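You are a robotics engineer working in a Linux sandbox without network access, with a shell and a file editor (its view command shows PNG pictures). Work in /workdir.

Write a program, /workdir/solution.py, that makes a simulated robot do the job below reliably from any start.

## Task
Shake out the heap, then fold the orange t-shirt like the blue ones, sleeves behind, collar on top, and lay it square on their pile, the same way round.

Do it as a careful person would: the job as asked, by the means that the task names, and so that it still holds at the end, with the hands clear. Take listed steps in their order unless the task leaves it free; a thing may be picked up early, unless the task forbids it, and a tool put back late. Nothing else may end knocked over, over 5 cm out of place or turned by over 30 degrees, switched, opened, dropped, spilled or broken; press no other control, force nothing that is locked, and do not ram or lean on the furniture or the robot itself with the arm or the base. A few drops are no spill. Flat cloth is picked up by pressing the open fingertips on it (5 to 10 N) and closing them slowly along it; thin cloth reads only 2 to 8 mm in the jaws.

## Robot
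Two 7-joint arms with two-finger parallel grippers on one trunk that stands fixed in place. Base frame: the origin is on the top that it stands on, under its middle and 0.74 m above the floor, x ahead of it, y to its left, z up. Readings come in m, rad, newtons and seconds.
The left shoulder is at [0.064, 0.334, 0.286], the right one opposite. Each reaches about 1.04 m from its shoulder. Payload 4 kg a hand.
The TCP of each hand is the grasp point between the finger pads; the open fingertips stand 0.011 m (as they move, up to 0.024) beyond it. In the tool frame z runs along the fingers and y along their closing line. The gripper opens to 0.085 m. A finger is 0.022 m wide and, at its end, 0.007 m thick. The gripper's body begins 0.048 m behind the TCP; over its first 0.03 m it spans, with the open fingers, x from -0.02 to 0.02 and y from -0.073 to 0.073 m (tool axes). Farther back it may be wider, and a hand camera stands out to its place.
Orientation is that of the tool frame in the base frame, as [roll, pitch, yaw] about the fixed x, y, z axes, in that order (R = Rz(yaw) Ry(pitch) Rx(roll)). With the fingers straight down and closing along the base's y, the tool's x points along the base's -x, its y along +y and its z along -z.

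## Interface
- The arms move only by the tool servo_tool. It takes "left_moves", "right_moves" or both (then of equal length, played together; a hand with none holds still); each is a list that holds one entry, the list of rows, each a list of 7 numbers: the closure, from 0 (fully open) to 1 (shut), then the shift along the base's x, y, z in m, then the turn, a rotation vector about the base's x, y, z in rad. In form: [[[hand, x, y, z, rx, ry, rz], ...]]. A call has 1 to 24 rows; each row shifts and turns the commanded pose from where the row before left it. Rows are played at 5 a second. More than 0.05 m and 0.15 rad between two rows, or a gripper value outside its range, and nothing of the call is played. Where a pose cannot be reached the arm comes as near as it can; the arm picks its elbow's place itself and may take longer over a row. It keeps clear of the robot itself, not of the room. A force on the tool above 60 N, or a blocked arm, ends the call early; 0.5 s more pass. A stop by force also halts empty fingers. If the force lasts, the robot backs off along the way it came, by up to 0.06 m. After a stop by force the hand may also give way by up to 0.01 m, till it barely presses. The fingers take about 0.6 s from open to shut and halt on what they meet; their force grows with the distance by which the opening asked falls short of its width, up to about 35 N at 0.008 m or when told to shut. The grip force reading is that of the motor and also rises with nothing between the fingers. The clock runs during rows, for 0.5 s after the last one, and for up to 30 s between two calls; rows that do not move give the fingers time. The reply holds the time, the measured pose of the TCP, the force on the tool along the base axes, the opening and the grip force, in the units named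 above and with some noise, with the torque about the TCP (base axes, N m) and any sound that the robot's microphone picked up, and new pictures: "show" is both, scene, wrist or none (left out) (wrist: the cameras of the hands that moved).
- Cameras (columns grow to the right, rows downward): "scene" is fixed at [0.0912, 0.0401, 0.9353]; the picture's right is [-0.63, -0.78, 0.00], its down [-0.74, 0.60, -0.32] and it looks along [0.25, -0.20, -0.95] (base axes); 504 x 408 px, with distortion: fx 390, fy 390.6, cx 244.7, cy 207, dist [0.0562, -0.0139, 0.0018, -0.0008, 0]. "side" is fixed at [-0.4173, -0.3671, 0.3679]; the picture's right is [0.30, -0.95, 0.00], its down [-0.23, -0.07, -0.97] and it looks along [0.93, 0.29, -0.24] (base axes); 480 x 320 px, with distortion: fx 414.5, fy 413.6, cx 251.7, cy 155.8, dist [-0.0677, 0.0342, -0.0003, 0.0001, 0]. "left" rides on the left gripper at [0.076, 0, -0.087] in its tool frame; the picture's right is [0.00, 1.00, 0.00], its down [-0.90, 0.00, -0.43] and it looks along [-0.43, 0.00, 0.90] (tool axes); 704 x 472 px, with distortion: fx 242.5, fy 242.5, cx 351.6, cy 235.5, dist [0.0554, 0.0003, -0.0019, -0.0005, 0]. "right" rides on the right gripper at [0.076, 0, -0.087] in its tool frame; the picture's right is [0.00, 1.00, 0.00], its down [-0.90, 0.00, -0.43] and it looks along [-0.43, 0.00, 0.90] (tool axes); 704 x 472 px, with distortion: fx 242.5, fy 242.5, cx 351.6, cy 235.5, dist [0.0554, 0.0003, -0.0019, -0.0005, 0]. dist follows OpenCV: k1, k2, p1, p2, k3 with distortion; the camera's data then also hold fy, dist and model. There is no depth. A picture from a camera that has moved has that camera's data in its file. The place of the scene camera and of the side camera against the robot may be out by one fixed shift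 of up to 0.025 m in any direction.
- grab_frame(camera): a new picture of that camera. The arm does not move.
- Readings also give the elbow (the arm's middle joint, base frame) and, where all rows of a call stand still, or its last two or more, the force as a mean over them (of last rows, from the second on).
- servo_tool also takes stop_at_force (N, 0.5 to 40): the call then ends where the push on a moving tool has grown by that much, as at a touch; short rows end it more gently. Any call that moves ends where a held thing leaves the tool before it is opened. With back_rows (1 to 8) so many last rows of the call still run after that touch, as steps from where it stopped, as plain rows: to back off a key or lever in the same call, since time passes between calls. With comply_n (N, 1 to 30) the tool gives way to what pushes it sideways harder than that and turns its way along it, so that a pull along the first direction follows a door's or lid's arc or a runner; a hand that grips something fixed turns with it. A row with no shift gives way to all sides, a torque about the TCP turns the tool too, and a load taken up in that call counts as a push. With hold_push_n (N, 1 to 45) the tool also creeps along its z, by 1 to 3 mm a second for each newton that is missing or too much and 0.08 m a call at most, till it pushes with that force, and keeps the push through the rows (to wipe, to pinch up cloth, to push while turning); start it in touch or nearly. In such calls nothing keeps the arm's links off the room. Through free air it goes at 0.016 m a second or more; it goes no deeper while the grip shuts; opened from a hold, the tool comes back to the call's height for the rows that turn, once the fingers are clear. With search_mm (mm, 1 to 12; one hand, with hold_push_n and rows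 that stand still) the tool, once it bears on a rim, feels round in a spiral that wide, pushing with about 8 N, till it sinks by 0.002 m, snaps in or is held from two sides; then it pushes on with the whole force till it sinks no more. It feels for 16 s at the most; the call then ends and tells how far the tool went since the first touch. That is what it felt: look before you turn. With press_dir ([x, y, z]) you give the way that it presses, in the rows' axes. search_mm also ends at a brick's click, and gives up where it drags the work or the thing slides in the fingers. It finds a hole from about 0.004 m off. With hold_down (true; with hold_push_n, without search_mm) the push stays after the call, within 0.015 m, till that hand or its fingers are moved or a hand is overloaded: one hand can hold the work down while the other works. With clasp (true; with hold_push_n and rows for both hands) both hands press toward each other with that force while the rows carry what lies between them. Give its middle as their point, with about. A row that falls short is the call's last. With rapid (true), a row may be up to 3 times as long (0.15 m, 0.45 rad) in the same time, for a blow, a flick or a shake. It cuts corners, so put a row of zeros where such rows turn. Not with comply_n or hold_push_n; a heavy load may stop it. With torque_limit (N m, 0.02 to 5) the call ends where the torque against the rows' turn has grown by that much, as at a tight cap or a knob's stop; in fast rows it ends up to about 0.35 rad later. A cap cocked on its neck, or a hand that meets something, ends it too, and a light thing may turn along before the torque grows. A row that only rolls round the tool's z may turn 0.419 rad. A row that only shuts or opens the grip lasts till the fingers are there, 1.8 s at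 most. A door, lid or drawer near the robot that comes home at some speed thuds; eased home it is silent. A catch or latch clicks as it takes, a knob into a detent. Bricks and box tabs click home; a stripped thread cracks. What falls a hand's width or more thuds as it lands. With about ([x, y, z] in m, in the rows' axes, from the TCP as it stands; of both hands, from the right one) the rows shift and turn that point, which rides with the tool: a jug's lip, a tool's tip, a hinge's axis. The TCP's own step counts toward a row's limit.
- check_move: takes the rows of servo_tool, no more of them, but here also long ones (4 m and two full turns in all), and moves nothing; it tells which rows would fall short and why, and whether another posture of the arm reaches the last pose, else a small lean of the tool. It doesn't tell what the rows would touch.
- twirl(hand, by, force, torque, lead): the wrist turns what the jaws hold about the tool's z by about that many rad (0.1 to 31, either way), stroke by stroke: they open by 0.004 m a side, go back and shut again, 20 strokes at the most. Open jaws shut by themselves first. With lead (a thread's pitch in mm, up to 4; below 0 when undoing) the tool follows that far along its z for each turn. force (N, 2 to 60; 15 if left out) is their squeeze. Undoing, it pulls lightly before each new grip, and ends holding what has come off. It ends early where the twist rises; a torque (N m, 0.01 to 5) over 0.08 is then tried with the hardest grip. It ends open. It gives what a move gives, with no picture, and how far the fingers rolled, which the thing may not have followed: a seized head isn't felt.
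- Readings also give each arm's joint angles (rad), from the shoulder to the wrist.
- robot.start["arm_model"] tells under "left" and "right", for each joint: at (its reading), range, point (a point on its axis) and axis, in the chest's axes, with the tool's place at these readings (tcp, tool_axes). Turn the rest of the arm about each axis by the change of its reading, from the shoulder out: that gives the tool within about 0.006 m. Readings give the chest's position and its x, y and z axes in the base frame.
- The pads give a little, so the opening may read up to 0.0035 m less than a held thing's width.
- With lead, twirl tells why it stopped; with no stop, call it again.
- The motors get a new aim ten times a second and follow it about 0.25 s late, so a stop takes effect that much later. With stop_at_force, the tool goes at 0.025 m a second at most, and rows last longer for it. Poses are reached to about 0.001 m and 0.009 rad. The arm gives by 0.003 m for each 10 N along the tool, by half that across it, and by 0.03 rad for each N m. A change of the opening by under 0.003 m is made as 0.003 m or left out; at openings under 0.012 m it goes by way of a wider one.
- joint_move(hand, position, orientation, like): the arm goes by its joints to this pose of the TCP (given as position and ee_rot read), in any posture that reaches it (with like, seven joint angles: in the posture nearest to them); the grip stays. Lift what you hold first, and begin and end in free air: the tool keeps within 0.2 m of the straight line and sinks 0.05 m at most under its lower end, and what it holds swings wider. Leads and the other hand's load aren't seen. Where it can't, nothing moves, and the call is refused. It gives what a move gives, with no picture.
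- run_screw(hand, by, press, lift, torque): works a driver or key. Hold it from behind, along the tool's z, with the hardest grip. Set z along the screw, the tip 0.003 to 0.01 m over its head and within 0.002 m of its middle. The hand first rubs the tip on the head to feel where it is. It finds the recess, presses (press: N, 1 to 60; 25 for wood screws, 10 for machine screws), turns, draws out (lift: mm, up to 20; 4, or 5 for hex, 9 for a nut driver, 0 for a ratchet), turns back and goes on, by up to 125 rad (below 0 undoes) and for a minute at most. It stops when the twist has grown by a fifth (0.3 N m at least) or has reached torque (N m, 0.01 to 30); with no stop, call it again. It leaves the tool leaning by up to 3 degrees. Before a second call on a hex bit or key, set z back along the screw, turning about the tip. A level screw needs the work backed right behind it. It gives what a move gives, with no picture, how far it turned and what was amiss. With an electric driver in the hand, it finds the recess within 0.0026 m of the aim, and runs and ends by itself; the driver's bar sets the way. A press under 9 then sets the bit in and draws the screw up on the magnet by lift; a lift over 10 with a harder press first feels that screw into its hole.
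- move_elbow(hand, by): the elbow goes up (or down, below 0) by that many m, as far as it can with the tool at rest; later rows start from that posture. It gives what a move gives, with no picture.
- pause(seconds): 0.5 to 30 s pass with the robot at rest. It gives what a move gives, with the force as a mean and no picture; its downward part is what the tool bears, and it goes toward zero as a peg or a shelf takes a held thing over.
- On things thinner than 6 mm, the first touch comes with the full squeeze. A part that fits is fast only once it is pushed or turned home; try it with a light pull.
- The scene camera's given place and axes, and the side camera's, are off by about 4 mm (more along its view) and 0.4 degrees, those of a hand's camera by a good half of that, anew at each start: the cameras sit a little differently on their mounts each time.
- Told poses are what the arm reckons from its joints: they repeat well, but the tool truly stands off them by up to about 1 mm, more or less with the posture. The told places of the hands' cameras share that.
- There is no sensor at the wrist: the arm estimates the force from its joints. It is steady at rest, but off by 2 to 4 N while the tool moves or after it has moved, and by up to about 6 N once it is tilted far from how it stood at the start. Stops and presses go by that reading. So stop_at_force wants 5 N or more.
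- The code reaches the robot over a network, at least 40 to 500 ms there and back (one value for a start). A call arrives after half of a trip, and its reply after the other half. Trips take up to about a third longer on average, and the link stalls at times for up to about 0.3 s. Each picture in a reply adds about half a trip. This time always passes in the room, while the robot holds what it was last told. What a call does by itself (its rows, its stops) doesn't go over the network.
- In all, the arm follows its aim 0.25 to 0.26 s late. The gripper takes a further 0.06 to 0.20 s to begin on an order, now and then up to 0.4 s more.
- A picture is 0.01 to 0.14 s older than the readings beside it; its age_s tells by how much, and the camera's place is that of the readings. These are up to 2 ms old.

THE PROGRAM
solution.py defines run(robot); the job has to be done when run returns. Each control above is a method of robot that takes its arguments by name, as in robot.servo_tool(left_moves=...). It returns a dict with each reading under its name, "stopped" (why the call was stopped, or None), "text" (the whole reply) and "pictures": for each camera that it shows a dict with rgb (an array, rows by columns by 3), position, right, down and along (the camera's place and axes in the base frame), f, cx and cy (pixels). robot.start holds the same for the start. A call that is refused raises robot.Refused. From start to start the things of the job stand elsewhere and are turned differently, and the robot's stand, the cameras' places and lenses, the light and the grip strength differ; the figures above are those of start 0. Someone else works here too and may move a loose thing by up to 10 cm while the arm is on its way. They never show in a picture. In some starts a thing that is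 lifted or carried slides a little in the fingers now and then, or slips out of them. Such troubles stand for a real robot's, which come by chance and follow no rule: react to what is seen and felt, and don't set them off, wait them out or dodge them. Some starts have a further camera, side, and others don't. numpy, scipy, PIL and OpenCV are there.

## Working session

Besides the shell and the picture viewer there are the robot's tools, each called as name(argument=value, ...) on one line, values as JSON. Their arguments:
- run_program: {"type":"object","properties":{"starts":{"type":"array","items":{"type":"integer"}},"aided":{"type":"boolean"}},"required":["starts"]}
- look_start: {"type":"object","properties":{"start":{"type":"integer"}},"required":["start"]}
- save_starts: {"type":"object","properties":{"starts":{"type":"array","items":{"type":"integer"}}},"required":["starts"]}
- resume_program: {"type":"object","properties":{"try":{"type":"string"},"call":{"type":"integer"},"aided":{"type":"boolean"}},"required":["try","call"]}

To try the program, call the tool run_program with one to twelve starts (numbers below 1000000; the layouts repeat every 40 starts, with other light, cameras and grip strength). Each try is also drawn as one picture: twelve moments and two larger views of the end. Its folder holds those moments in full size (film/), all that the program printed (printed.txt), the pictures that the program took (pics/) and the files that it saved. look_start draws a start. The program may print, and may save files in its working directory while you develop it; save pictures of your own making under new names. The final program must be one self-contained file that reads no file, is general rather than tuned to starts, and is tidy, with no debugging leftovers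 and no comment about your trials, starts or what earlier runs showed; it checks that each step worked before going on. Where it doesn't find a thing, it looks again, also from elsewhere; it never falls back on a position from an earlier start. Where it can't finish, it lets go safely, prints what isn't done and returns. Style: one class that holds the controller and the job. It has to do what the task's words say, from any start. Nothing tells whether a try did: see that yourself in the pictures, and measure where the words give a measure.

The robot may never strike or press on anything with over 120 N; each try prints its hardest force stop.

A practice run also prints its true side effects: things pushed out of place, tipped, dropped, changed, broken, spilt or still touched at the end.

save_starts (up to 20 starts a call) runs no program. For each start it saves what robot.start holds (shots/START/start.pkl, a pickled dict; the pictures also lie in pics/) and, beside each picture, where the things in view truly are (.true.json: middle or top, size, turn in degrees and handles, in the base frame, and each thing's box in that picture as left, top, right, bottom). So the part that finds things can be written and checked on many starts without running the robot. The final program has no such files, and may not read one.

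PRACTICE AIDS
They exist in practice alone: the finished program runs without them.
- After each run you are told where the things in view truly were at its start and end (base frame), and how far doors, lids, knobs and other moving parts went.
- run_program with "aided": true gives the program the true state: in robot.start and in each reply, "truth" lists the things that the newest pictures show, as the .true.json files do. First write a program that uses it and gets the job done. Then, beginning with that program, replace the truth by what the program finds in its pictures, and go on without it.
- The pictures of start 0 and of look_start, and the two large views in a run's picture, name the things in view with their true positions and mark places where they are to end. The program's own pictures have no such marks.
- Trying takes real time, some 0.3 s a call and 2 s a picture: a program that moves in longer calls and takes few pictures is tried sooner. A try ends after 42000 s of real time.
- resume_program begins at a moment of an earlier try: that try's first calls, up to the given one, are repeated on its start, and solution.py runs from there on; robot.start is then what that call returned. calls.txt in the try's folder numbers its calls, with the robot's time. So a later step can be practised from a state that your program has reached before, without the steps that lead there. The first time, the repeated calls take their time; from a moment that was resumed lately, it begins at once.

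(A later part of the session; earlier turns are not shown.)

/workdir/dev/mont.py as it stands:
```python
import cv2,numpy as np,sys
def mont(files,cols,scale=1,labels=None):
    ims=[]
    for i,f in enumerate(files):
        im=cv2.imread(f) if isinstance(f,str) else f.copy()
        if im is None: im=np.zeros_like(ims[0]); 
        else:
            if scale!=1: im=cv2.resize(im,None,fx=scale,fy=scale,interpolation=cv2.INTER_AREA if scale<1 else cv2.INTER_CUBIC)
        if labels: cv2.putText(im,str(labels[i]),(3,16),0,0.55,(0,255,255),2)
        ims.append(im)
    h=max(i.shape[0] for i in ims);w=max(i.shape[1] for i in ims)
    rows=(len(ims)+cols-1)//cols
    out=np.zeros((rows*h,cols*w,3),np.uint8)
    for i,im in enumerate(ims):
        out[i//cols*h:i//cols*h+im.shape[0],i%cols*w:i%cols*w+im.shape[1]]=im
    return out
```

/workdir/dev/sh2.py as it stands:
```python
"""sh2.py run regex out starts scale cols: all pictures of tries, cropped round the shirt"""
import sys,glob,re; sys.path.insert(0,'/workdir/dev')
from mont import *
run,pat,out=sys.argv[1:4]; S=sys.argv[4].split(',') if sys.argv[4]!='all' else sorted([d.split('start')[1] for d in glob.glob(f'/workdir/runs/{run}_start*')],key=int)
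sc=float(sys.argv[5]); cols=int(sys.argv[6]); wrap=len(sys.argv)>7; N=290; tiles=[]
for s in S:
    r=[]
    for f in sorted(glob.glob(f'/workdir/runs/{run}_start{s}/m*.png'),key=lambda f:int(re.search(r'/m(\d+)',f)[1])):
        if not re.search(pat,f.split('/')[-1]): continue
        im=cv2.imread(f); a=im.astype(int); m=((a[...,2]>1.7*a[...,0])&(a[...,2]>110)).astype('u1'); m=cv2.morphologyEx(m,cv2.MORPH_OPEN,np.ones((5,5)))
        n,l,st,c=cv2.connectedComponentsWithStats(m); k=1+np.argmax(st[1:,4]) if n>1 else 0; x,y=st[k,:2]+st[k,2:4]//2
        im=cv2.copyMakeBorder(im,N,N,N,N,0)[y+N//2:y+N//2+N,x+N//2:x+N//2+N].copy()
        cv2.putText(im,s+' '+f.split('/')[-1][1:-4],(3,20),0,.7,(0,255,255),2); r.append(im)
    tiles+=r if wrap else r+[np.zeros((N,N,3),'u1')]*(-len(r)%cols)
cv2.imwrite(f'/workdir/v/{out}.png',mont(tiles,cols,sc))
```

```bash
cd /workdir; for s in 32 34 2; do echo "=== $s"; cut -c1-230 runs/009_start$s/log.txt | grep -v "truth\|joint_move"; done
```

```text
=== 32
   pile [0.431 0.243] 174.1 [0.185 0.22 ]
[24s 87 #11] surveyed l [0.404, 0.246, 0.393] F[-0.9, -1.4, -2.7] w0.0853 r [0.361, -0.5, 0.33] F[-1.3, -0.6, -0.8] w0.0853
   table 0.752
[34s 122 #16] looked heap l [0.36, 0.501, 0.33] F[0.4, -0.2, -1.9] w0.0853 r [0.366, -0.129, 0.463] F[2.3, 0.3, -1.2] w0.0853
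   plan 0.4 (1.9s) [[0.268, -0.131]] {'r': [0.27, -0.13, 0.03, 3.19, -0.0, -0.0]} ([0.46, -0.09], 75, 1)
[50s 337 #22] pinched l [0.36, 0.499, 0.33] F[0.1, -0.3, -2.0] w0.0853 r [0.268, -0.131, 0.026] F[0.3, 0.4, 0.7] w0.005
[65s 836 #26] laid l [0.36, 0.499, 0.33] F[0.4, -0.6, -1.6] w0.0853 r [0.46, -0.08, 0.133] F[-0.9, 1.1, -0.2] w0.0364
   pile [0.431 0.242] 174.1 [0.184 0.221]
[81s 890 #36] looked rope l [0.36, 0.5, 0.33] F[0.1, 0.4, -1.6] w0.0853 r [0.395, -0.302, 0.463] F[-0.7, -0.4, -0.3] w0.0853
   plan 0.3 (1.9s) [[0.36, -0.45]] {'r': [0.36, -0.45, 0.03, -1.71, -0.0, -0.0]} ([0.46, -0.09], 75, 1)
[96s 1031 #42] pinched l [0.36, 0.5, 0.33] F[-0.2, 0.4, -1.4] w0.0853 r [0.361, -0.45, 0.027] F[0.1, 0.4, 5.1] w0.0072
[112s 1454 #46] laid l [0.36, 0.5, 0.33] F[-0.2, 0.4, -1.2] w0.0853 r [0.459, -0.08, 0.132] F[-1.1, -0.2, -2.0] w0.0364
   pile [0.431 0.242] 174.1 [0.184 0.221]
[127s 1500 #56] looked rope l [0.36, 0.5, 0.33] F[1.0, -2.1, 0.3] w0.0853 r [0.396, -0.303, 0.464] F[1.1, 1.1, 0.3] w0.0853
   plan 1.3 (6.4s) [[0.452, -0.092], [0.248, -0.414]] {'l': [0.45, -0.09, 0.03, 1.13, 0.0, 0.0], 'r': [0.25, -0.41, 0.03, -2.73, 0.22, 0.1]} ([0.22, -0.28], -135, -1)
[150s 1694 #64] pinched l [0.452, -0.092, 0.027] F[-2.0, -1.7, -1.0] w0.0065 r [0.252, -0.412, 0.028] F[-1.1, 0.9, 2.8] w0.0043
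[162s 2044 #70] stretched 0.377 -> 0.437 l [0.267, 0.075, 0.35] F[3.9, -1.6, -3.7] w0.0065 r [0.575, -0.233, 0.349] F[-4.1, 2.2, -1.0] w0.0036
[170s 2272 #73] laid l [0.053, -0.139, 0.133] F[-1.1, -1.3, -2.6] w0.036 r [0.362, -0.447, 0.131] F[0.3, 1.1, 0.0] w0.036
[180s 2299 #77] looked diam l [0.361, 0.5, 0.329] F[-1.5, -1.1, -2.6] w0.0853 r [0.302, -0.199, 0.463] F[0.3, -1.5, -1.1] w0.0853
   shape 0.93 True [True, True, True, True]
   plan 75.5 (4.6s) [[0.377, -0.214], [0.374, -0.206]] {'r': [0.37, -0.22, 0.03, -2.01, -0.1, -0.22], 'l': [0.38, -0.2, 0.03, 1.29, 0.07, 0.23]} ([0.2, -0.25], -105, 1)
    stopped: stopped in row 2 (right hand): the force on the tool passed its limit at 72 N (the reading [[1.0, 2.1, -4.1], [0.7, 1.1, -1.2]]
[192s 2331 #79] SETBACK stopped in row 2 (right hand): the force on the tool passed its limit at 72 N (t l [0.383, -0.17, 0.121] F[1.0, 2.1, -4.1] w0.0601 r [0.38, -0.22, 0.127] F[0.7, 1.1, -1.2] w0.0605
[202s 2357 #83] looked again l [0.359, 0.5, 0.331] F[1.0, 0.0, -1.4] w0.0853 r [0.246, -0.264, 0.463] F[0.8, -0.6, -0.6] w0.0853
   plan 0.3 (1.8s) [[0.37, -0.439]] {'r': [0.37, -0.44, 0.03, -1.21, 0.0, -0.0]} ([0.46, -0.09], 75, 1)
[216s 2441 #89] pinched l [0.36, 0.5, 0.33] F[0.5, 0.2, -1.7] w0.0853 r [0.371, -0.439, 0.026] F[-0.7, -0.2, -0.3] w0.0032
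[232s 2781 #93] laid l [0.36, 0.5, 0.33] F[0.2, -0.1, -1.6] w0.0853 r [0.459, -0.079, 0.132] F[0.6, 1.1, -1.9] w0.036
   pile [0.431 0.242] 174.1 [0.184 0.221]
[249s 2832 #104] looked rope l [0.36, 0.5, 0.33] F[-0.3, -0.7, -0.9] w0.0853 r [0.395, -0.303, 0.463] F[0.6, 0.0, -0.8] w0.0853
   plan 0.3 (2.0s) [[0.316, -0.473]] {'r': [0.32, -0.47, 0.03, -2.22, -0.0, -0.0]} ([0.46, -0.09], 75, 1)
[264s 2988 #110] pinched l [0.36, 0.5, 0.33] F[-0.5, -1.1, -0.8] w0.0853 r [0.316, -0.473, 0.026] F[-0.2, -1.1, -1.4] w0.0036
[281s 3349 #115] laid l [0.36, 0.5, 0.33] F[0.1, -1.4, -0.5] w0.0853 r [0.459, -0.08, 0.133] F[-0.2, -0.9, -0.7] w0.036
   pile [0.431 0.242] 174.1 [0.184 0.221]
[294s 3387 #124] looked rope l [0.36, 0.5, 0.33] F[0.5, -1.8, -0.3] w0.0853 r [0.395, -0.303, 0.462] F[0.2, 1.2, -0.2] w0.0853
   plan 0.2 (6.0s) [[0.453, -0.09], [0.285, -0.482]] {'l': [0.45, -0.09, 0.03, 0.92, 0.0, 0.0], 'r': [0.28, -0.48, 0.03, -2.07, -0.0, -0.0]} ([0.22, -0.28], -135, -1)
[320s 3545 #133] pinched l [0.453, -0.09, 0.025] F[1.4, -1.8, -2.0] w0.004 r [0.285, -0.482, 0.025] F[0.1, -0.7, -1.2] w0.0036
[331s 3788 #139] stretched 0.427 -> 0.480 l [0.252, 0.091, 0.35] F[3.6, -2.3, -2.6] w0.0043 r [0.591, -0.248, 0.35] F[-0.2, 2.1, -1.2] w0.0036
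[340s 3988 #142] laid l [0.038, -0.123, 0.132] F[-0.3, 0.1, -2.3] w0.036 r [0.376, -0.462, 0.132] F[0.8, 0.1, -1.6] w0.0364
[349s 4011 #146] looked diam l [0.36, 0.5, 0.33] F[-1.1, -0.7, -3.5] w0.0853 r [0.302, -0.2, 0.462] F[1.2, 1.0, -0.5] w0.0853
   shape 0.9 True [True, True, True, True]
   plan 0.9 (3.7s) [[0.314, -0.181], [0.394, -0.288]] {'l': [0.31, -0.18, 0.03, 1.16, 0.05, 0.11], 'r': [0.39, -0.29, 0.03, 0.45, 0.0, 0.0]} ([0.39, -0.01], 52, 1)
[371s 4120 #154] pinched l [0.315, -0.178, 0.027] F[-0.3, -0.9, -2.4] w0.004 r [0.394, -0.288, 0.026] F[-0.2, 1.4, 1.0] w0.0043
[403s 5014 #181] stretched 0.135 -> 0.440 l [0.022, -0.13, 0.381] F[0.2, -2.8, -1.0] w0.004 r [0.373, -0.401, 0.38] F[-0.7, 2.9, -1.1] w0.004
[413s 5287 #184] laid l [0.224, 0.134, 0.133] F[0.6, 0.8, -2.2] w0.036 r [0.576, -0.138, 0.133] F[0.4, -0.5, -1.3] w0.036
[424s 5319 #189] looked sleeves l [0.359, 0.499, 0.328] F[-0.1, -0.5, -2.2] w0.0853 r [0.304, -0.126, 0.462] F[1.6, 1.1, -1.2] w0.0853
   shape 0.95 None [True, True, True, True]
   plan 2.0 (7.4s) [[0.107, -0.136], [0.3, -0.281]] {'l': [0.11, -0.14, 0.03, -0.66, 0.0, -0.0], 'r': [0.3, -0.28, 0.03, -0.66, 0.09, -0.07]} ([0.15, -0.03], 157, -1)
[447s 5458 #197] pinched l [0.107, -0.136, 0.026] F[-0.4, -3.0, 1.6] w0.0032 r [0.303, -0.282, 0.027] F[-2.0, -0.8, 2.0] w0.0025
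[456s 5680 #201] stretched 0.244 -> 0.280 l [0.594, -0.06, 0.481] F[-1.1, -3.5, -1.7] w0.0032 r [0.488, -0.318, 0.481] F[2.7, 3.4, -0.8] w0.0025
    SHORT left 0.049 0.01 [ 0.59 -0.06  0.48 -2.73 -0.39  0.39  0.  ] [0.485, 0.59, -0.34, 0.48, 0.155, 1.545, 2.049]
    SHORT right 0.041 0.01 [ 0.49 -0.32  0.48 -1.19  0.   -0.13  0.  ] [-0.25, 0.386, -0.386, 0.707, 0.01, 2.053, -1.3]
[469s 5948 #204] laid l [0.194, 0.107, 0.133] F[0.0, -0.4, -1.2] w0.036 r [0.087, -0.154, 0.133] F[-0.8, -1.0, -1.1] w0.036
[479s 5995 #209] looked flat l [0.36, 0.5, 0.33] F[-0.5, -1.9, -0.6] w0.0853 r [0.326, -0.104, 0.463] F[1.1, -0.3, -1.5] w0.0853
   flat [ 0.117 -0.029] -20.0 1.0 -0.2 0.199
   plan 15.4 (1.1s) [[0.097, -0.169], [0.184, 0.083]] {'r': [0.1, -0.16, 0.03, 1.21, 0.13, 0.34], 'l': [0.18, 0.08, 0.03, 1.21, 0.0, 0.0]} ([0.23, 0.12], 90, -1)
[500s 6131 #218] pinched l [0.185, 0.083, 0.027] F[-0.8, -2.3, -0.4] w0.0029 r [0.099, -0.162, 0.028] F[-0.5, 1.5, 1.0] w0.0025
[506s 6281 #220] stretched 0.258 -> 0.270 l [0.1, -0.304, 0.481] F[5.6, -0.7, -2.3] w0.0029 r [0.366, -0.304, 0.482] F[-2.9, -0.6, 0.1] w0.0025
[524s 6505 #223] laid l [0.097, 0.129, 0.133] F[-2.2, -0.8, -3.3] w0.0356 r [0.367, 0.128, 0.156] F[0.6, 1.7, 0.2] w0.0356
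[538s 6531 #228] looked flat l [0.36, 0.5, 0.329] F[0.5, -2.3, -1.5] w0.0853 r [0.228, -0.073, 0.462] F[0.4, 0.3, 0.1] w0.085
[538s 6531 #228] end l [0.36, 0.5, 0.329] F[0.5, -2.3, -1.5] w0.0853 r [0.228, -0.073, 0.462] F[0.4, 0.3, 0.1] w0.085
=== 34
    SHORT left 0.105 1.97 [0.38 0.28 0.44 0.   0.   0.   0.08] [-0.724, 1.112, -2.253, 1.614, 0.939, 2.053, 3.06]
    SHORT right 0.173 1.83 [ 0.38 -0.28  0.44  0.    0.    0.    0.08] [0.681, 0.192, 0.206, 1.513, -0.04, 1.438, 1.358]
    SHORT left 0.196 1.97 [0.36 0.5  0.33 0.   0.   0.   0.08] [-0.723, 1.108, -2.253, 1.614, 0.937, 2.054, 3.06]
    SHORT right 0.309 1.53 [ 0.36 -0.5   0.33  0.    0.    0.    0.08] [0.632, 0.175, 0.356, 1.552, -0.066, 1.422, 1.257]
    SHORT left 0.126 1.68 [ 0.36  0.42  0.39  0.28 -0.   -0.    0.08] [-0.726, 1.11, -2.258, 1.627, 0.939, 2.049, 3.061]
    SHORT right 0.257 1.27 [ 0.36 -0.5   0.33  0.    0.    0.    0.08] [0.548, 0.162, 0.424, 1.576, -0.07, 1.419, 1.154]
   pile [0.371 0.439] 157.4 [0.174 0.21 ]
[30s 111 #11] surveyed l [0.41, 0.311, 0.344] F[0.4, -1.3, 1.5] w0.0853 r [0.431, -0.254, 0.342] F[1.2, 0.3, 2.0] w0.0853
   table 0.557
[39s 144 #16] looked heap l [0.285, 0.069, 0.463] F[0.6, -1.0, 1.2] w0.0853 r [0.36, -0.5, 0.331] F[-2.0, 0.8, 0.6] w0.0853
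   plan 0.5 (1.3s) [[0.406, 0.116]] {'l': [0.41, 0.12, 0.03, 0.02, 0.0, 0.0]} ([0.36, -0.3], -90, 1)
[51s 329 #22] pinched l [0.406, 0.116, 0.026] F[1.5, -2.8, -0.4] w0.0047 r [0.36, -0.499, 0.33] F[-1.0, 0.9, 0.7] w0.0853
[65s 790 #26] laid l [0.36, -0.312, 0.133] F[0.8, -1.8, -0.7] w0.036 r [0.36, -0.499, 0.33] F[-0.9, 0.9, 0.9] w0.0853
[72s 810 #30] looked rope l [0.36, 0.501, 0.33] F[1.5, -2.9, -0.8] w0.0853 r [0.356, -0.081, 0.463] F[-1.1, 0.1, -1.8] w0.0853
   plan 0.5 (0.1s) [[0.352, 0.086]] {'l': [0.35, 0.09, 0.03, 1.58, -0.0, 0.0]} ([0.36, -0.3], -90, 1)
[89s 966 #37] pinched l [0.354, 0.085, 0.029] F[2.1, 0.5, 8.3] w0.006 r [0.36, -0.5, 0.33] F[2.2, -0.4, -0.4] w0.0853
[103s 1365 #41] laid l [0.36, -0.311, 0.132] F[2.3, -2.6, -0.9] w0.036 r [0.36, -0.5, 0.33] F[1.2, -0.1, -0.8] w0.0853
[108s 1382 #44] looked rope l [0.362, 0.499, 0.33] F[1.1, -2.2, -1.1] w0.0853 r [0.355, -0.082, 0.463] F[0.5, 1.5, 0.2] w0.0853
   plan 0.5 (0.0s) [[0.226, 0.053]] {'l': [0.23, 0.05, 0.03, -0.77, 0.0, -0.0]} ([0.36, -0.3], -90, 1)
[122s 1463 #51] pinched l [0.226, 0.053, 0.025] F[1.6, -1.9, 0.3] w0.0035 r [0.36, -0.5, 0.33] F[0.7, -1.0, 1.2] w0.0853
[135s 1817 #55] laid l [0.36, -0.311, 0.132] F[1.3, -1.9, 0.4] w0.0355 r [0.36, -0.5, 0.33] F[0.8, -0.3, 1.7] w0.0853
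[140s 1834 #58] looked rope l [0.36, 0.5, 0.33] F[-0.1, -1.7, 1.2] w0.0848 r [0.356, -0.081, 0.463] F[-2.1, -0.5, -0.2] w0.0853
   plan 0.2 (4.7s) [[0.37, -0.301], [0.401, 0.099]] {'r': [0.37, -0.3, 0.03, -2.14, -0.0, -0.0], 'l': [0.4, 0.1, 0.03, 1.29, 0.0, 0.0]} ([0.22, -0.28], -127, 1)
[163s 2008 #67] pinched l [0.401, 0.099, 0.026] F[2.2, -1.4, 1.4] w0.0045 r [0.37, -0.301, 0.026] F[-0.4, 0.0, 0.6] w0.0035
[173s 2312 #74] stretched 0.401 -> 0.473 l [0.205, 0.09, 0.351] F[2.5, -3.2, 0.5] w0.0045 r [0.58, -0.199, 0.35] F[-3.0, 3.9, -0.1] w0.0032
[180s 2495 #77] laid l [0.02, -0.149, 0.133] F[1.6, -3.2, -0.2] w0.0365 r [0.396, -0.439, 0.133] F[-0.2, -0.9, -0.8] w0.0365
[189s 2515 #81] looked diam l [0.36, 0.501, 0.329] F[2.2, -1.4, 1.2] w0.0853 r [0.289, -0.189, 0.462] F[-0.4, -1.3, 0.1] w0.0848
   shape 0.81 None [True, True, True, True]
   plan 0.5 (0.0s) [[0.227, -0.094]] {'l': [0.23, -0.09, 0.03, 1.38, 0.0, 0.0]} ([0.36, -0.3], -90, 1)
[206s 2616 #88] pinched l [0.226, -0.095, 0.026] F[0.0, -2.3, 4.2] w0.004 r [0.361, -0.498, 0.33] F[-0.9, -0.1, 0.1] w0.0848
[220s 2976 #92] laid l [0.36, -0.312, 0.133] F[1.2, -1.4, -0.8] w0.0365 r [0.361, -0.498, 0.33] F[-1.1, -0.1, -0.5] w0.0848
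[224s 2994 #95] looked rope l [0.36, 0.499, 0.329] F[-2.2, -2.0, 0.7] w0.0853 r [0.356, -0.081, 0.463] F[-0.8, -1.2, 0.1] w0.0848
   plan 0.2 (0.1s) [[0.349, -0.303], [0.378, 0.145]] {'r': [0.35, -0.3, 0.03, -1.31, 0.0, -0.0], 'l': [0.38, 0.14, 0.03, 1.01, 0.0, 0.0]} ([0.22, -0.28], -127, 1)
[242s 3097 #104] pinched l [0.378, 0.145, 0.026] F[0.9, -3.8, 1.0] w0.0045 r [0.35, -0.302, 0.025] F[-1.1, 0.0, -0.6] w0.0035
[248s 3257 #108] stretched 0.448 -> 0.480 l [0.202, 0.092, 0.35] F[1.2, -3.0, -0.8] w0.0045 r [0.582, -0.202, 0.35] F[0.6, 0.9, -0.1] w0.0032
[257s 3476 #111] laid l [0.018, -0.146, 0.133] F[0.1, -1.8, -0.6] w0.036 r [0.4, -0.44, 0.132] F[-0.1, 0.3, -0.3] w0.0365
[266s 3515 #115] looked diam l [0.361, 0.5, 0.33] F[0.7, -2.5, 1.2] w0.0853 r [0.29, -0.188, 0.464] F[-0.6, -1.2, -0.3] w0.0853
   shape 0.97 None [False, True, True, True]
   plan 0.5 (3.5s) [[0.018, -0.15], [0.425, -0.157]] {'l': [0.02, -0.15, 0.03, -3.34, -0.0, 0.0], 'r': [0.42, -0.16, 0.03, 0.24, 0.0, 0.0]} ([0.34, 0.04], 59, 1)
[287s 3673 #123] pinched l [0.017, -0.151, 0.026] F[2.4, -2.5, 1.5] w0.006 r [0.424, -0.157, 0.026] F[-1.6, -1.0, 3.9] w0.004
[292s 3844 #127] stretched 0.407 -> 0.440 l [-0.006, -0.132, 0.381] F[1.0, -4.2, 1.2] w0.006 r [0.374, -0.351, 0.38] F[-4.9, 1.1, 1.2] w0.004
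[301s 4057 #130] laid l [0.159, 0.156, 0.132] F[-0.3, -0.6, 0.1] w0.0365 r [0.54, -0.063, 0.132] F[-0.3, 0.4, 0.4] w0.0367
[305s 4068 #133] looked sleeves l [0.276, -0.081, 0.463] F[0.4, -3.4, 0.4] w0.0853 r [0.36, -0.5, 0.33] F[-0.2, 0.2, -0.6] w0.0848
   shape 0.97 True [True, True, True, True]
   plan 2.4 (2.2s) [[0.31, -0.26], [0.091, -0.114]] {'l': [0.31, -0.26, 0.03, -0.59, 0.0, -0.0], 'r': [0.09, -0.11, 0.03, -0.59, -0.2, 0.13]} ([0.2, -0.19], -120, -1)
    route cost 22.6
    route cost 27.5
[331s 4223 #142] pinched l [0.31, -0.26, 0.026] F[-0.6, -2.7, 3.1] w0.0027 r [0.086, -0.112, 0.028] F[-2.0, -1.2, 7.1] w0.0035
[339s 4479 #146] stretched 0.268 -> 0.277 l [0.291, 0.244, 0.479] F[4.4, -2.8, 0.7] w0.0027 r [0.528, 0.108, 0.479] F[-4.0, 2.1, -1.9] w0.0035
[350s 4730 #149] laid l [0.074, -0.13, 0.131] F[-0.1, -2.7, -0.3] w0.0355 r [0.313, -0.268, 0.131] F[0.8, 2.3, 0.8] w0.036
[359s 4771 #154] looked flat l [0.292, -0.021, 0.463] F[-0.8, -2.8, 1.6] w0.0853 r [0.361, -0.499, 0.33] F[0.5, -0.7, 0.4] w0.0853
   flat [ 0.161 -0.211] 57.1 0.98 -0.203 0.196
   plan 0.8 (0.2s) [[0.281, -0.263], [0.45, -0.058]] {'r': [0.28, -0.26, 0.03, 1.0, 0.07, 0.1], 'l': [0.45, -0.06, 0.03, 1.0, 0.0, 0.0]} None
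[374s 4875 #162] pinched l [0.45, -0.059, 0.026] F[0.9, -2.1, 3.0] w0.0027 r [0.283, -0.261, 0.028] F[1.5, 0.3, 2.1] w0.0045
[386s 4997 #168] looked side l [0.272, -0.033, 0.463] F[0.4, -3.0, 0.3] w0.0848 r [0.36, -0.5, 0.331] F[0.4, 0.8, -0.4] w0.0853
   extent [-0.202 -0.007] [0.097 0.441]
   plan 2.3 (0.2s) [[0.064, -0.119], [0.192, 0.155]] {'r': [0.07, -0.12, 0.03, 0.9, 0.15, 0.19], 'l': [0.19, 0.15, 0.03, -2.05, -0.11, -0.21]} None
[401s 5136 #176] pinched l [0.188, 0.151, 0.03] F[-5.8, -2.2, 11.6] w0.0025 r [0.067, -0.115, 0.028] F[-1.0, 2.3, 4.6] w0.0025
[413s 5264 #182] looked side l [0.271, -0.032, 0.463] F[-1.5, -2.5, 0.3] w0.0848 r [0.36, -0.5, 0.33] F[-0.1, 0.4, 0.0] w0.0853
   extent [-0.105 -0.011] [0.097 0.436]
   plan 2.6 (0.2s) [[0.113, -0.153], [0.225, -0.226]] {'l': [0.11, -0.15, 0.03, -0.57, -0.1, 0.07], 'r': [0.23, -0.23, 0.03, -0.57, 0.3, -0.2]} None
[425s 5374 #189] pinched l [0.109, -0.153, 0.028] F[-0.1, -1.9, 4.3] w0.0032 r [0.23, -0.231, 0.03] F[-2.0, -5.1, 15.2] w0.0073
[438s 5625 #195] looked half l [0.33, 0.056, 0.464] F[0.4, -1.2, 0.4] w0.0853 r [0.359, -0.5, 0.329] F[0.0, 0.1, -1.0] w0.0848
   extent [-0.106  0.21 ] [0.104 0.431]
   pile [0.37  0.446] 157.6 [0.175 0.213]
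   plan 14.2 (0.4s) [[0.234, 0.031], [0.349, -0.048]] {'l': [0.23, 0.03, 0.03, -3.72, -0.1, 0.07], 'r': [0.35, -0.05, 0.03, -0.57, 0.0, -0.0]} None
    stopped: stopped in row 3 (right hand): the force on the tool changed by as much as was asked; the  [[-0.8, -4.2, 4.3], [0.9, 0.4, 7.3]]
[461s 5839 #209] pinched l [0.231, 0.029, 0.031] F[-3.5, -3.7, 15.0] w0.0053 r [0.348, -0.049, 0.036] F[-1.2, -2.4, 9.6] w0.0067
    route cost 14.0
    SHORT left 0.009 0.02 [ 0.47  0.48  0.08 -2.    0.28  0.02  0.  ] [0.147, 0.874, 0.791, 1.581, -0.492, 1.216, 2.766]
    SHORT right 0.009 0.02 [ 0.42  0.35  0.08 -1.27  0.15 -0.37  0.  ] [0.941, 1.187, -0.035, 0.621, -0.346, 1.108, -2.1]
    SHORT left 0.008 0.02 [ 0.48  0.47  0.18 -2.    0.3   0.03  0.04] [0.171, 0.759, 0.852, 1.419, -0.408, 1.45, 2.697]
    SHORT right 0.012 0.03 [ 0.44  0.35  0.19 -1.27  0.14 -0.4   0.04] [0.925, 1.162, -0.019, 0.374, -0.332, 1.405, -2.168]
[486s 6353 #217] looked end l [0.367, 0.445, 0.462] F[-0.9, -2.0, 1.9] w0.0853 r [0.36, -0.499, 0.331] F[0.9, -0.3, 0.4] w0.0848
[486s 6353 #217] end l [0.367, 0.445, 0.462] F[-0.9, -2.0, 1.9] w0.0853 r [0.36, -0.499, 0.331] F[0.9, -0.3, 0.4] w0.0848
=== 2
   pile [0.44  0.459] 180.0 [0.186 0.22 ]
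[17s 59 #9] surveyed l [0.415, 0.466, 0.394] F[0.2, 0.1, 0.3] w0.0852 r [0.361, -0.501, 0.33] F[-0.9, 0.0, -0.2] w0.0852
   table 0.78
[23s 78 #13] looked heap l [0.341, 0.056, 0.463] F[0.2, 1.0, 0.1] w0.0852 r [0.36, -0.5, 0.33] F[-1.2, 0.4, -0.2] w0.0852
   plan 0.4 (2.2s) [[0.459, 0.033]] {'l': [0.46, 0.03, 0.03, -0.32, 0.0, -0.0]} ([0.5, 0.21], 45, 1)
[36s 324 #19] pinched l [0.459, 0.033, 0.026] F[-0.1, 1.0, 3.9] w0.004 r [0.36, -0.5, 0.33] F[-1.3, 0.3, -0.1] w0.0852
[52s 820 #23] laid l [0.512, 0.22, 0.133] F[0.7, -0.7, 0.5] w0.036 r [0.36, -0.5, 0.33] F[-1.2, 0.3, -0.4] w0.0852
[55s 833 #26] looked rope l [0.345, 0.059, 0.462] F[0.3, -0.1, 0.1] w0.0852 r [0.36, -0.5, 0.33] F[-1.2, 0.3, -0.2] w0.0852
   plan 0.4 (0.1s) [[0.254, -0.082]] {'l': [0.25, -0.08, 0.03, -1.71, -0.0, -0.0]} ([0.5, 0.21], 45, 1)
[68s 943 #33] pinched l [0.254, -0.081, 0.027] F[0.1, -0.1, 1.7] w0.004 r [0.36, -0.5, 0.33] F[-0.4, -0.2, -0.2] w0.0852
[85s 1328 #37] laid l [0.512, 0.221, 0.134] F[1.3, 0.1, 1.0] w0.0364 r [0.36, -0.5, 0.33] F[-0.2, -0.2, -0.1] w0.0852
[88s 1339 #40] looked rope l [0.344, 0.059, 0.462] F[0.9, -0.3, 0.7] w0.0852 r [0.36, -0.501, 0.33] F[-0.2, -0.2, -0.1] w0.0852
   plan 0.4 (6.3s) [[0.497, 0.21], [0.222, -0.166]] {'l': [0.5, 0.21, 0.03, 0.92, 0.0, 0.0], 'r': [0.22, -0.16, 0.03, 1.34, 0.03, 0.12]} ([0.5, 0.0], 0, 1)
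[108s 1490 #48] pinched l [0.497, 0.21, 0.025] F[-0.2, 0.3, 0.5] w0.0032 r [0.224, -0.165, 0.027] F[-1.0, 1.0, 1.5] w0.0044
[113s 1633 #51] stretched 0.464 -> 0.480 l [0.213, 0.244, 0.35] F[0.6, -1.1, 1.0] w0.0032 r [0.215, -0.237, 0.35] F[-0.4, 1.3, -1.3] w0.0044
[120s 1855 #54] laid l [0.516, 0.244, 0.133] F[0.0, -0.2, 1.7] w0.036 r [0.517, -0.237, 0.133] F[-0.5, 0.8, -1.2] w0.0368
[131s 1888 #59] looked diam l [0.359, 0.5, 0.329] F[-0.7, 0.4, 1.0] w0.0852 r [0.374, 0.005, 0.462] F[0.0, 0.1, -1.3] w0.0848
   shape 0.96 True [False, True, True, True]
   plan 0.2 (3.6s) [[0.222, 0.113], [0.502, -0.231]] {'l': [0.22, 0.11, 0.03, -0.61, 0.0, -0.0], 'r': [0.5, -0.23, 0.03, -1.0, 0.0, -0.0]} ([0.39, -0.01], 52, 1)
[150s 2036 #67] pinched l [0.223, 0.113, 0.026] F[0.6, 0.0, 4.1] w0.004 r [0.502, -0.232, 0.026] F[-0.5, 1.0, -0.4] w0.004
[155s 2221 #69] stretched 0.430 -> 0.440 l [0.024, -0.132, 0.38] F[0.2, -0.5, 1.9] w0.004 r [0.372, -0.4, 0.38] F[-1.2, -0.2, -0.1] w0.004
[163s 2409 #72] laid l [0.225, 0.131, 0.132] F[0.4, -0.1, 0.7] w0.0364 r [0.574, -0.137, 0.133] F[-1.3, 0.4, -0.5] w0.036
[166s 2420 #75] looked sleeves l [0.36, 0.5, 0.33] F[-0.4, 0.6, 0.8] w0.0852 r [0.303, -0.126, 0.463] F[-0.9, -0.7, -1.4] w0.0852
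   shape 0.97 None [True, True, True, True]
   plan 1.3 (4.0s) [[0.122, -0.167], [0.333, -0.321]] {'l': [0.12, -0.17, 0.03, -0.64, 0.0, -0.0], 'r': [0.33, -0.32, 0.03, -0.64, 0.0, -0.0]} ([0.14, -0.01], 172, -1)
[187s 2525 #84] pinched l [0.122, -0.167, 0.027] F[0.1, -0.3, 3.9] w0.002 r [0.333, -0.321, 0.026] F[-0.6, -0.9, 2.8] w0.002
[195s 2707 #89] stretched 0.261 -> 0.309 l [0.572, 0.083, 0.48] F[-0.3, -5.0, 1.7] w0.0024 r [0.533, -0.218, 0.48] F[-0.1, 5.6, 0.1] w0.002
[206s 2925 #92] laid l [0.143, 0.143, 0.132] F[0.2, -0.6, 0.1] w0.0364 r [0.104, -0.163, 0.132] F[-0.5, 0.4, 0.0] w0.036
[224s 3026 #102] looked flat l [0.358, 0.106, 0.463] F[0.2, -0.8, 1.4] w0.0852 r [0.36, -0.501, 0.33] F[-0.9, -0.5, -1.4] w0.0852
   flat [0.075 0.07 ] -13.0 1.0 -0.195 0.191
   plan 30.2 (0.4s) [[0.069, -0.052], [0.365, -0.164]] {'l': [0.08, -0.06, 0.03, -0.53, 0.41, -0.24], 'r': [0.37, -0.16, 0.03, -0.23, 0.0, -0.0]} None
[239s 3138 #110] pinched l [0.078, -0.058, 0.028] F[-0.9, -0.3, 3.1] w0.0024 r [0.366, -0.165, 0.028] F[-0.7, -1.6, 4.6] w0.002
    route cost 24.9
[252s 3415 #116] looked side l [0.361, 0.5, 0.33] F[-1.0, 0.6, 1.0] w0.0852 r [0.279, 0.017, 0.463] F[-0.4, -0.2, -1.7] w0.0852
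   extent [-0.191 -0.006] [0.112 0.429]
   plan 2.4 (0.1s) [[0.122, 0.195], [0.437, 0.154]] {'r': [0.13, 0.19, 0.03, 2.91, 0.23, -0.05], 'l': [0.44, 0.15, 0.03, -0.23, 0.0, -0.0]} None
[261s 3635 #123] SETBACK the shirt or the pile has been moved l [0.441, 0.172, 0.126] F[0.5, -0.2, 0.6] w0.036 r [0.132, 0.212, 0.126] F[-0.5, -0.1, -0.2] w0.0364
[273s 3825 #128] looked again l [0.277, 0.057, 0.463] F[-0.6, -0.1, 0.5] w0.0852 r [0.36, -0.5, 0.329] F[-0.9, -0.1, 0.6] w0.0852
   plan 22.6 (0.5s) [[0.052, -0.022]] {'l': [0.08, -0.01, 0.03, -3.21, 0.48, -0.03]} ([0.46, 0.26], 52, 1)
   plan 0.7 (0.0s) [[0.11, 0.213]] {'r': [0.11, 0.21, 0.03, -0.9, 0.07, -0.09]} ([0.46, 0.23], 67, 1)
[287s 4086 #134] pinched l [0.36, 0.5, 0.33] F[-1.1, -1.8, 0.0] w0.0852 r [0.11, 0.211, 0.027] F[-1.1, 0.1, 2.2] w0.0036
[302s 4404 #138] laid l [0.36, 0.5, 0.33] F[-0.3, -1.8, 0.1] w0.0852 r [0.459, 0.238, 0.132] F[-0.8, 0.3, -0.6] w0.0364
[307s 4424 #141] looked rope l [0.367, 0.026, 0.463] F[0.7, 0.5, 0.8] w0.0852 r [0.36, -0.499, 0.33] F[-1.2, 0.2, -0.4] w0.0852
   plan 0.4 (0.0s) [[0.204, -0.191]] {'l': [0.2, -0.19, 0.03, -2.58, -0.0, -0.0]} ([0.5, 0.21], 45, 1)
[322s 4523 #148] pinched l [0.204, -0.191, 0.026] F[0.0, -0.1, 1.4] w0.0044 r [0.361, -0.501, 0.33] F[-1.2, 0.4, -0.4] w0.0852
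[340s 4912 #153] laid l [0.514, 0.221, 0.133] F[-0.2, -0.4, 1.0] w0.0356 r [0.361, -0.501, 0.33] F[-1.3, 0.5, -0.5] w0.0852
[343s 4921 #156] looked rope l [0.345, 0.059, 0.462] F[-0.4, -0.5, 0.7] w0.0852 r [0.36, -0.5, 0.33] F[-1.2, 0.9, 0.3] w0.0852
   plan 0.4 (0.1s) [[0.491, 0.214], [0.216, -0.169]] {'l': [0.49, 0.21, 0.03, 0.75, 0.0, 0.0], 'r': [0.22, -0.17, 0.03, 1.32, 0.03, 0.12]} ([0.5, 0.0], 0, 1)
[360s 5032 #165] pinched l [0.491, 0.214, 0.026] F[0.4, -0.2, 1.6] w0.004 r [0.217, -0.166, 0.027] F[0.8, -1.3, -0.1] w0.0032
[364s 5149 #167] stretched 0.468 -> 0.480 l [0.213, 0.244, 0.35] F[0.8, -0.5, 0.3] w0.0036 r [0.214, -0.236, 0.351] F[-0.6, 1.5, -0.6] w0.0032
[372s 5316 #170] laid l [0.516, 0.244, 0.132] F[-0.8, -0.7, 0.5] w0.0364 r [0.516, -0.236, 0.132] F[-1.3, 0.6, -1.1] w0.0356
[383s 5346 #175] looked diam l [0.359, 0.5, 0.329] F[0.0, 0.7, 0.8] w0.0852 r [0.375, 0.005, 0.463] F[-0.4, -0.7, -0.4] w0.0848
   shape 0.95 None [True, False, True, True]
   plan 0.4 (0.2s) [[0.212, -0.101], [0.51, 0.237]] {'r': [0.21, -0.1, 0.03, 0.61, 0.0, 0.0], 'l': [0.51, 0.24, 0.03, 1.08, 0.0, 0.0]} ([0.25, -0.24], -105, 1)
[398s 5463 #183] pinched l [0.51, 0.237, 0.026] F[-1.0, -0.8, 1.2] w0.004 r [0.212, -0.101, 0.026] F[1.5, 0.5, -0.3] w0.0036
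[404s 5656 #185] stretched 0.430 -> 0.440 l [0.119, 0.13, 0.381] F[1.7, -0.2, 0.0] w0.004 r [0.543, 0.017, 0.38] F[-1.5, -0.1, -0.7] w0.0032
[415s 5914 #188] laid l [0.032, -0.19, 0.133] F[-1.3, 0.0, 0.6] w0.0356 r [0.457, -0.304, 0.133] F[0.4, -0.1, 0.0] w0.0364
[424s 5953 #193] looked sleeves l [0.36, 0.5, 0.329] F[0.5, -0.8, 2.5] w0.0852 r [0.283, -0.105, 0.462] F[-0.8, 1.1, -0.3] w0.0852
   shape 0.97 None [True, True, True, True]
   plan 1.4 (1.2s) [[0.416, -0.003], [0.168, 0.038]] {'l': [0.42, -0.0, 0.03, -3.3, -0.0, 0.0], 'r': [0.17, 0.04, 0.03, -0.15, 0.0, -0.0]} ([0.22, -0.19], -127, -1)
[441s 6097 #201] pinched l [0.417, -0.002, 0.027] F[0.5, 0.3, 4.1] w0.004 r [0.168, 0.039, 0.027] F[0.1, 0.2, 3.6] w0.0032
[452s 6327 #206] stretched 0.252 -> 0.288 l [0.359, 0.232, 0.48] F[4.3, -3.4, 0.4] w0.004 r [0.584, 0.06, 0.48] F[-4.4, 2.5, 0.3] w0.0032
[465s 6457 #209] laid l [0.094, -0.109, 0.133] F[0.7, -1.0, 1.0] w0.0364 r [0.323, -0.284, 0.132] F[-0.1, -0.7, -1.3] w0.0364
[476s 6478 #214] looked flat l [0.361, 0.5, 0.329] F[-0.9, -0.2, 0.5] w0.0852 r [0.328, -0.034, 0.463] F[-0.1, -0.6, -0.2] w0.0852
[476s 6478 #214] end l [0.361, 0.5, 0.329] F[-0.9, -0.2, 0.5] w0.0852 r [0.328, -0.034, 0.463] F[-0.1, -0.6, -0.2] w0.0852
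```

```bash
cd /workdir; python3 dev/sh2.py 009 'm[0-9]+_(?!s[a-z]*down)' a 32,34,2,1,3 0.62 10; python3 dev/sh2.py 009 'm[0-9]+_(?!s[a-z]*down)' b 0,6,20,29 0.62 10;  python3 dev/sh2.py 009 'm[0-9]+_(?!s[a-z]*down)' c 13,12,39 0.62 10
```

```text
(no output)
```

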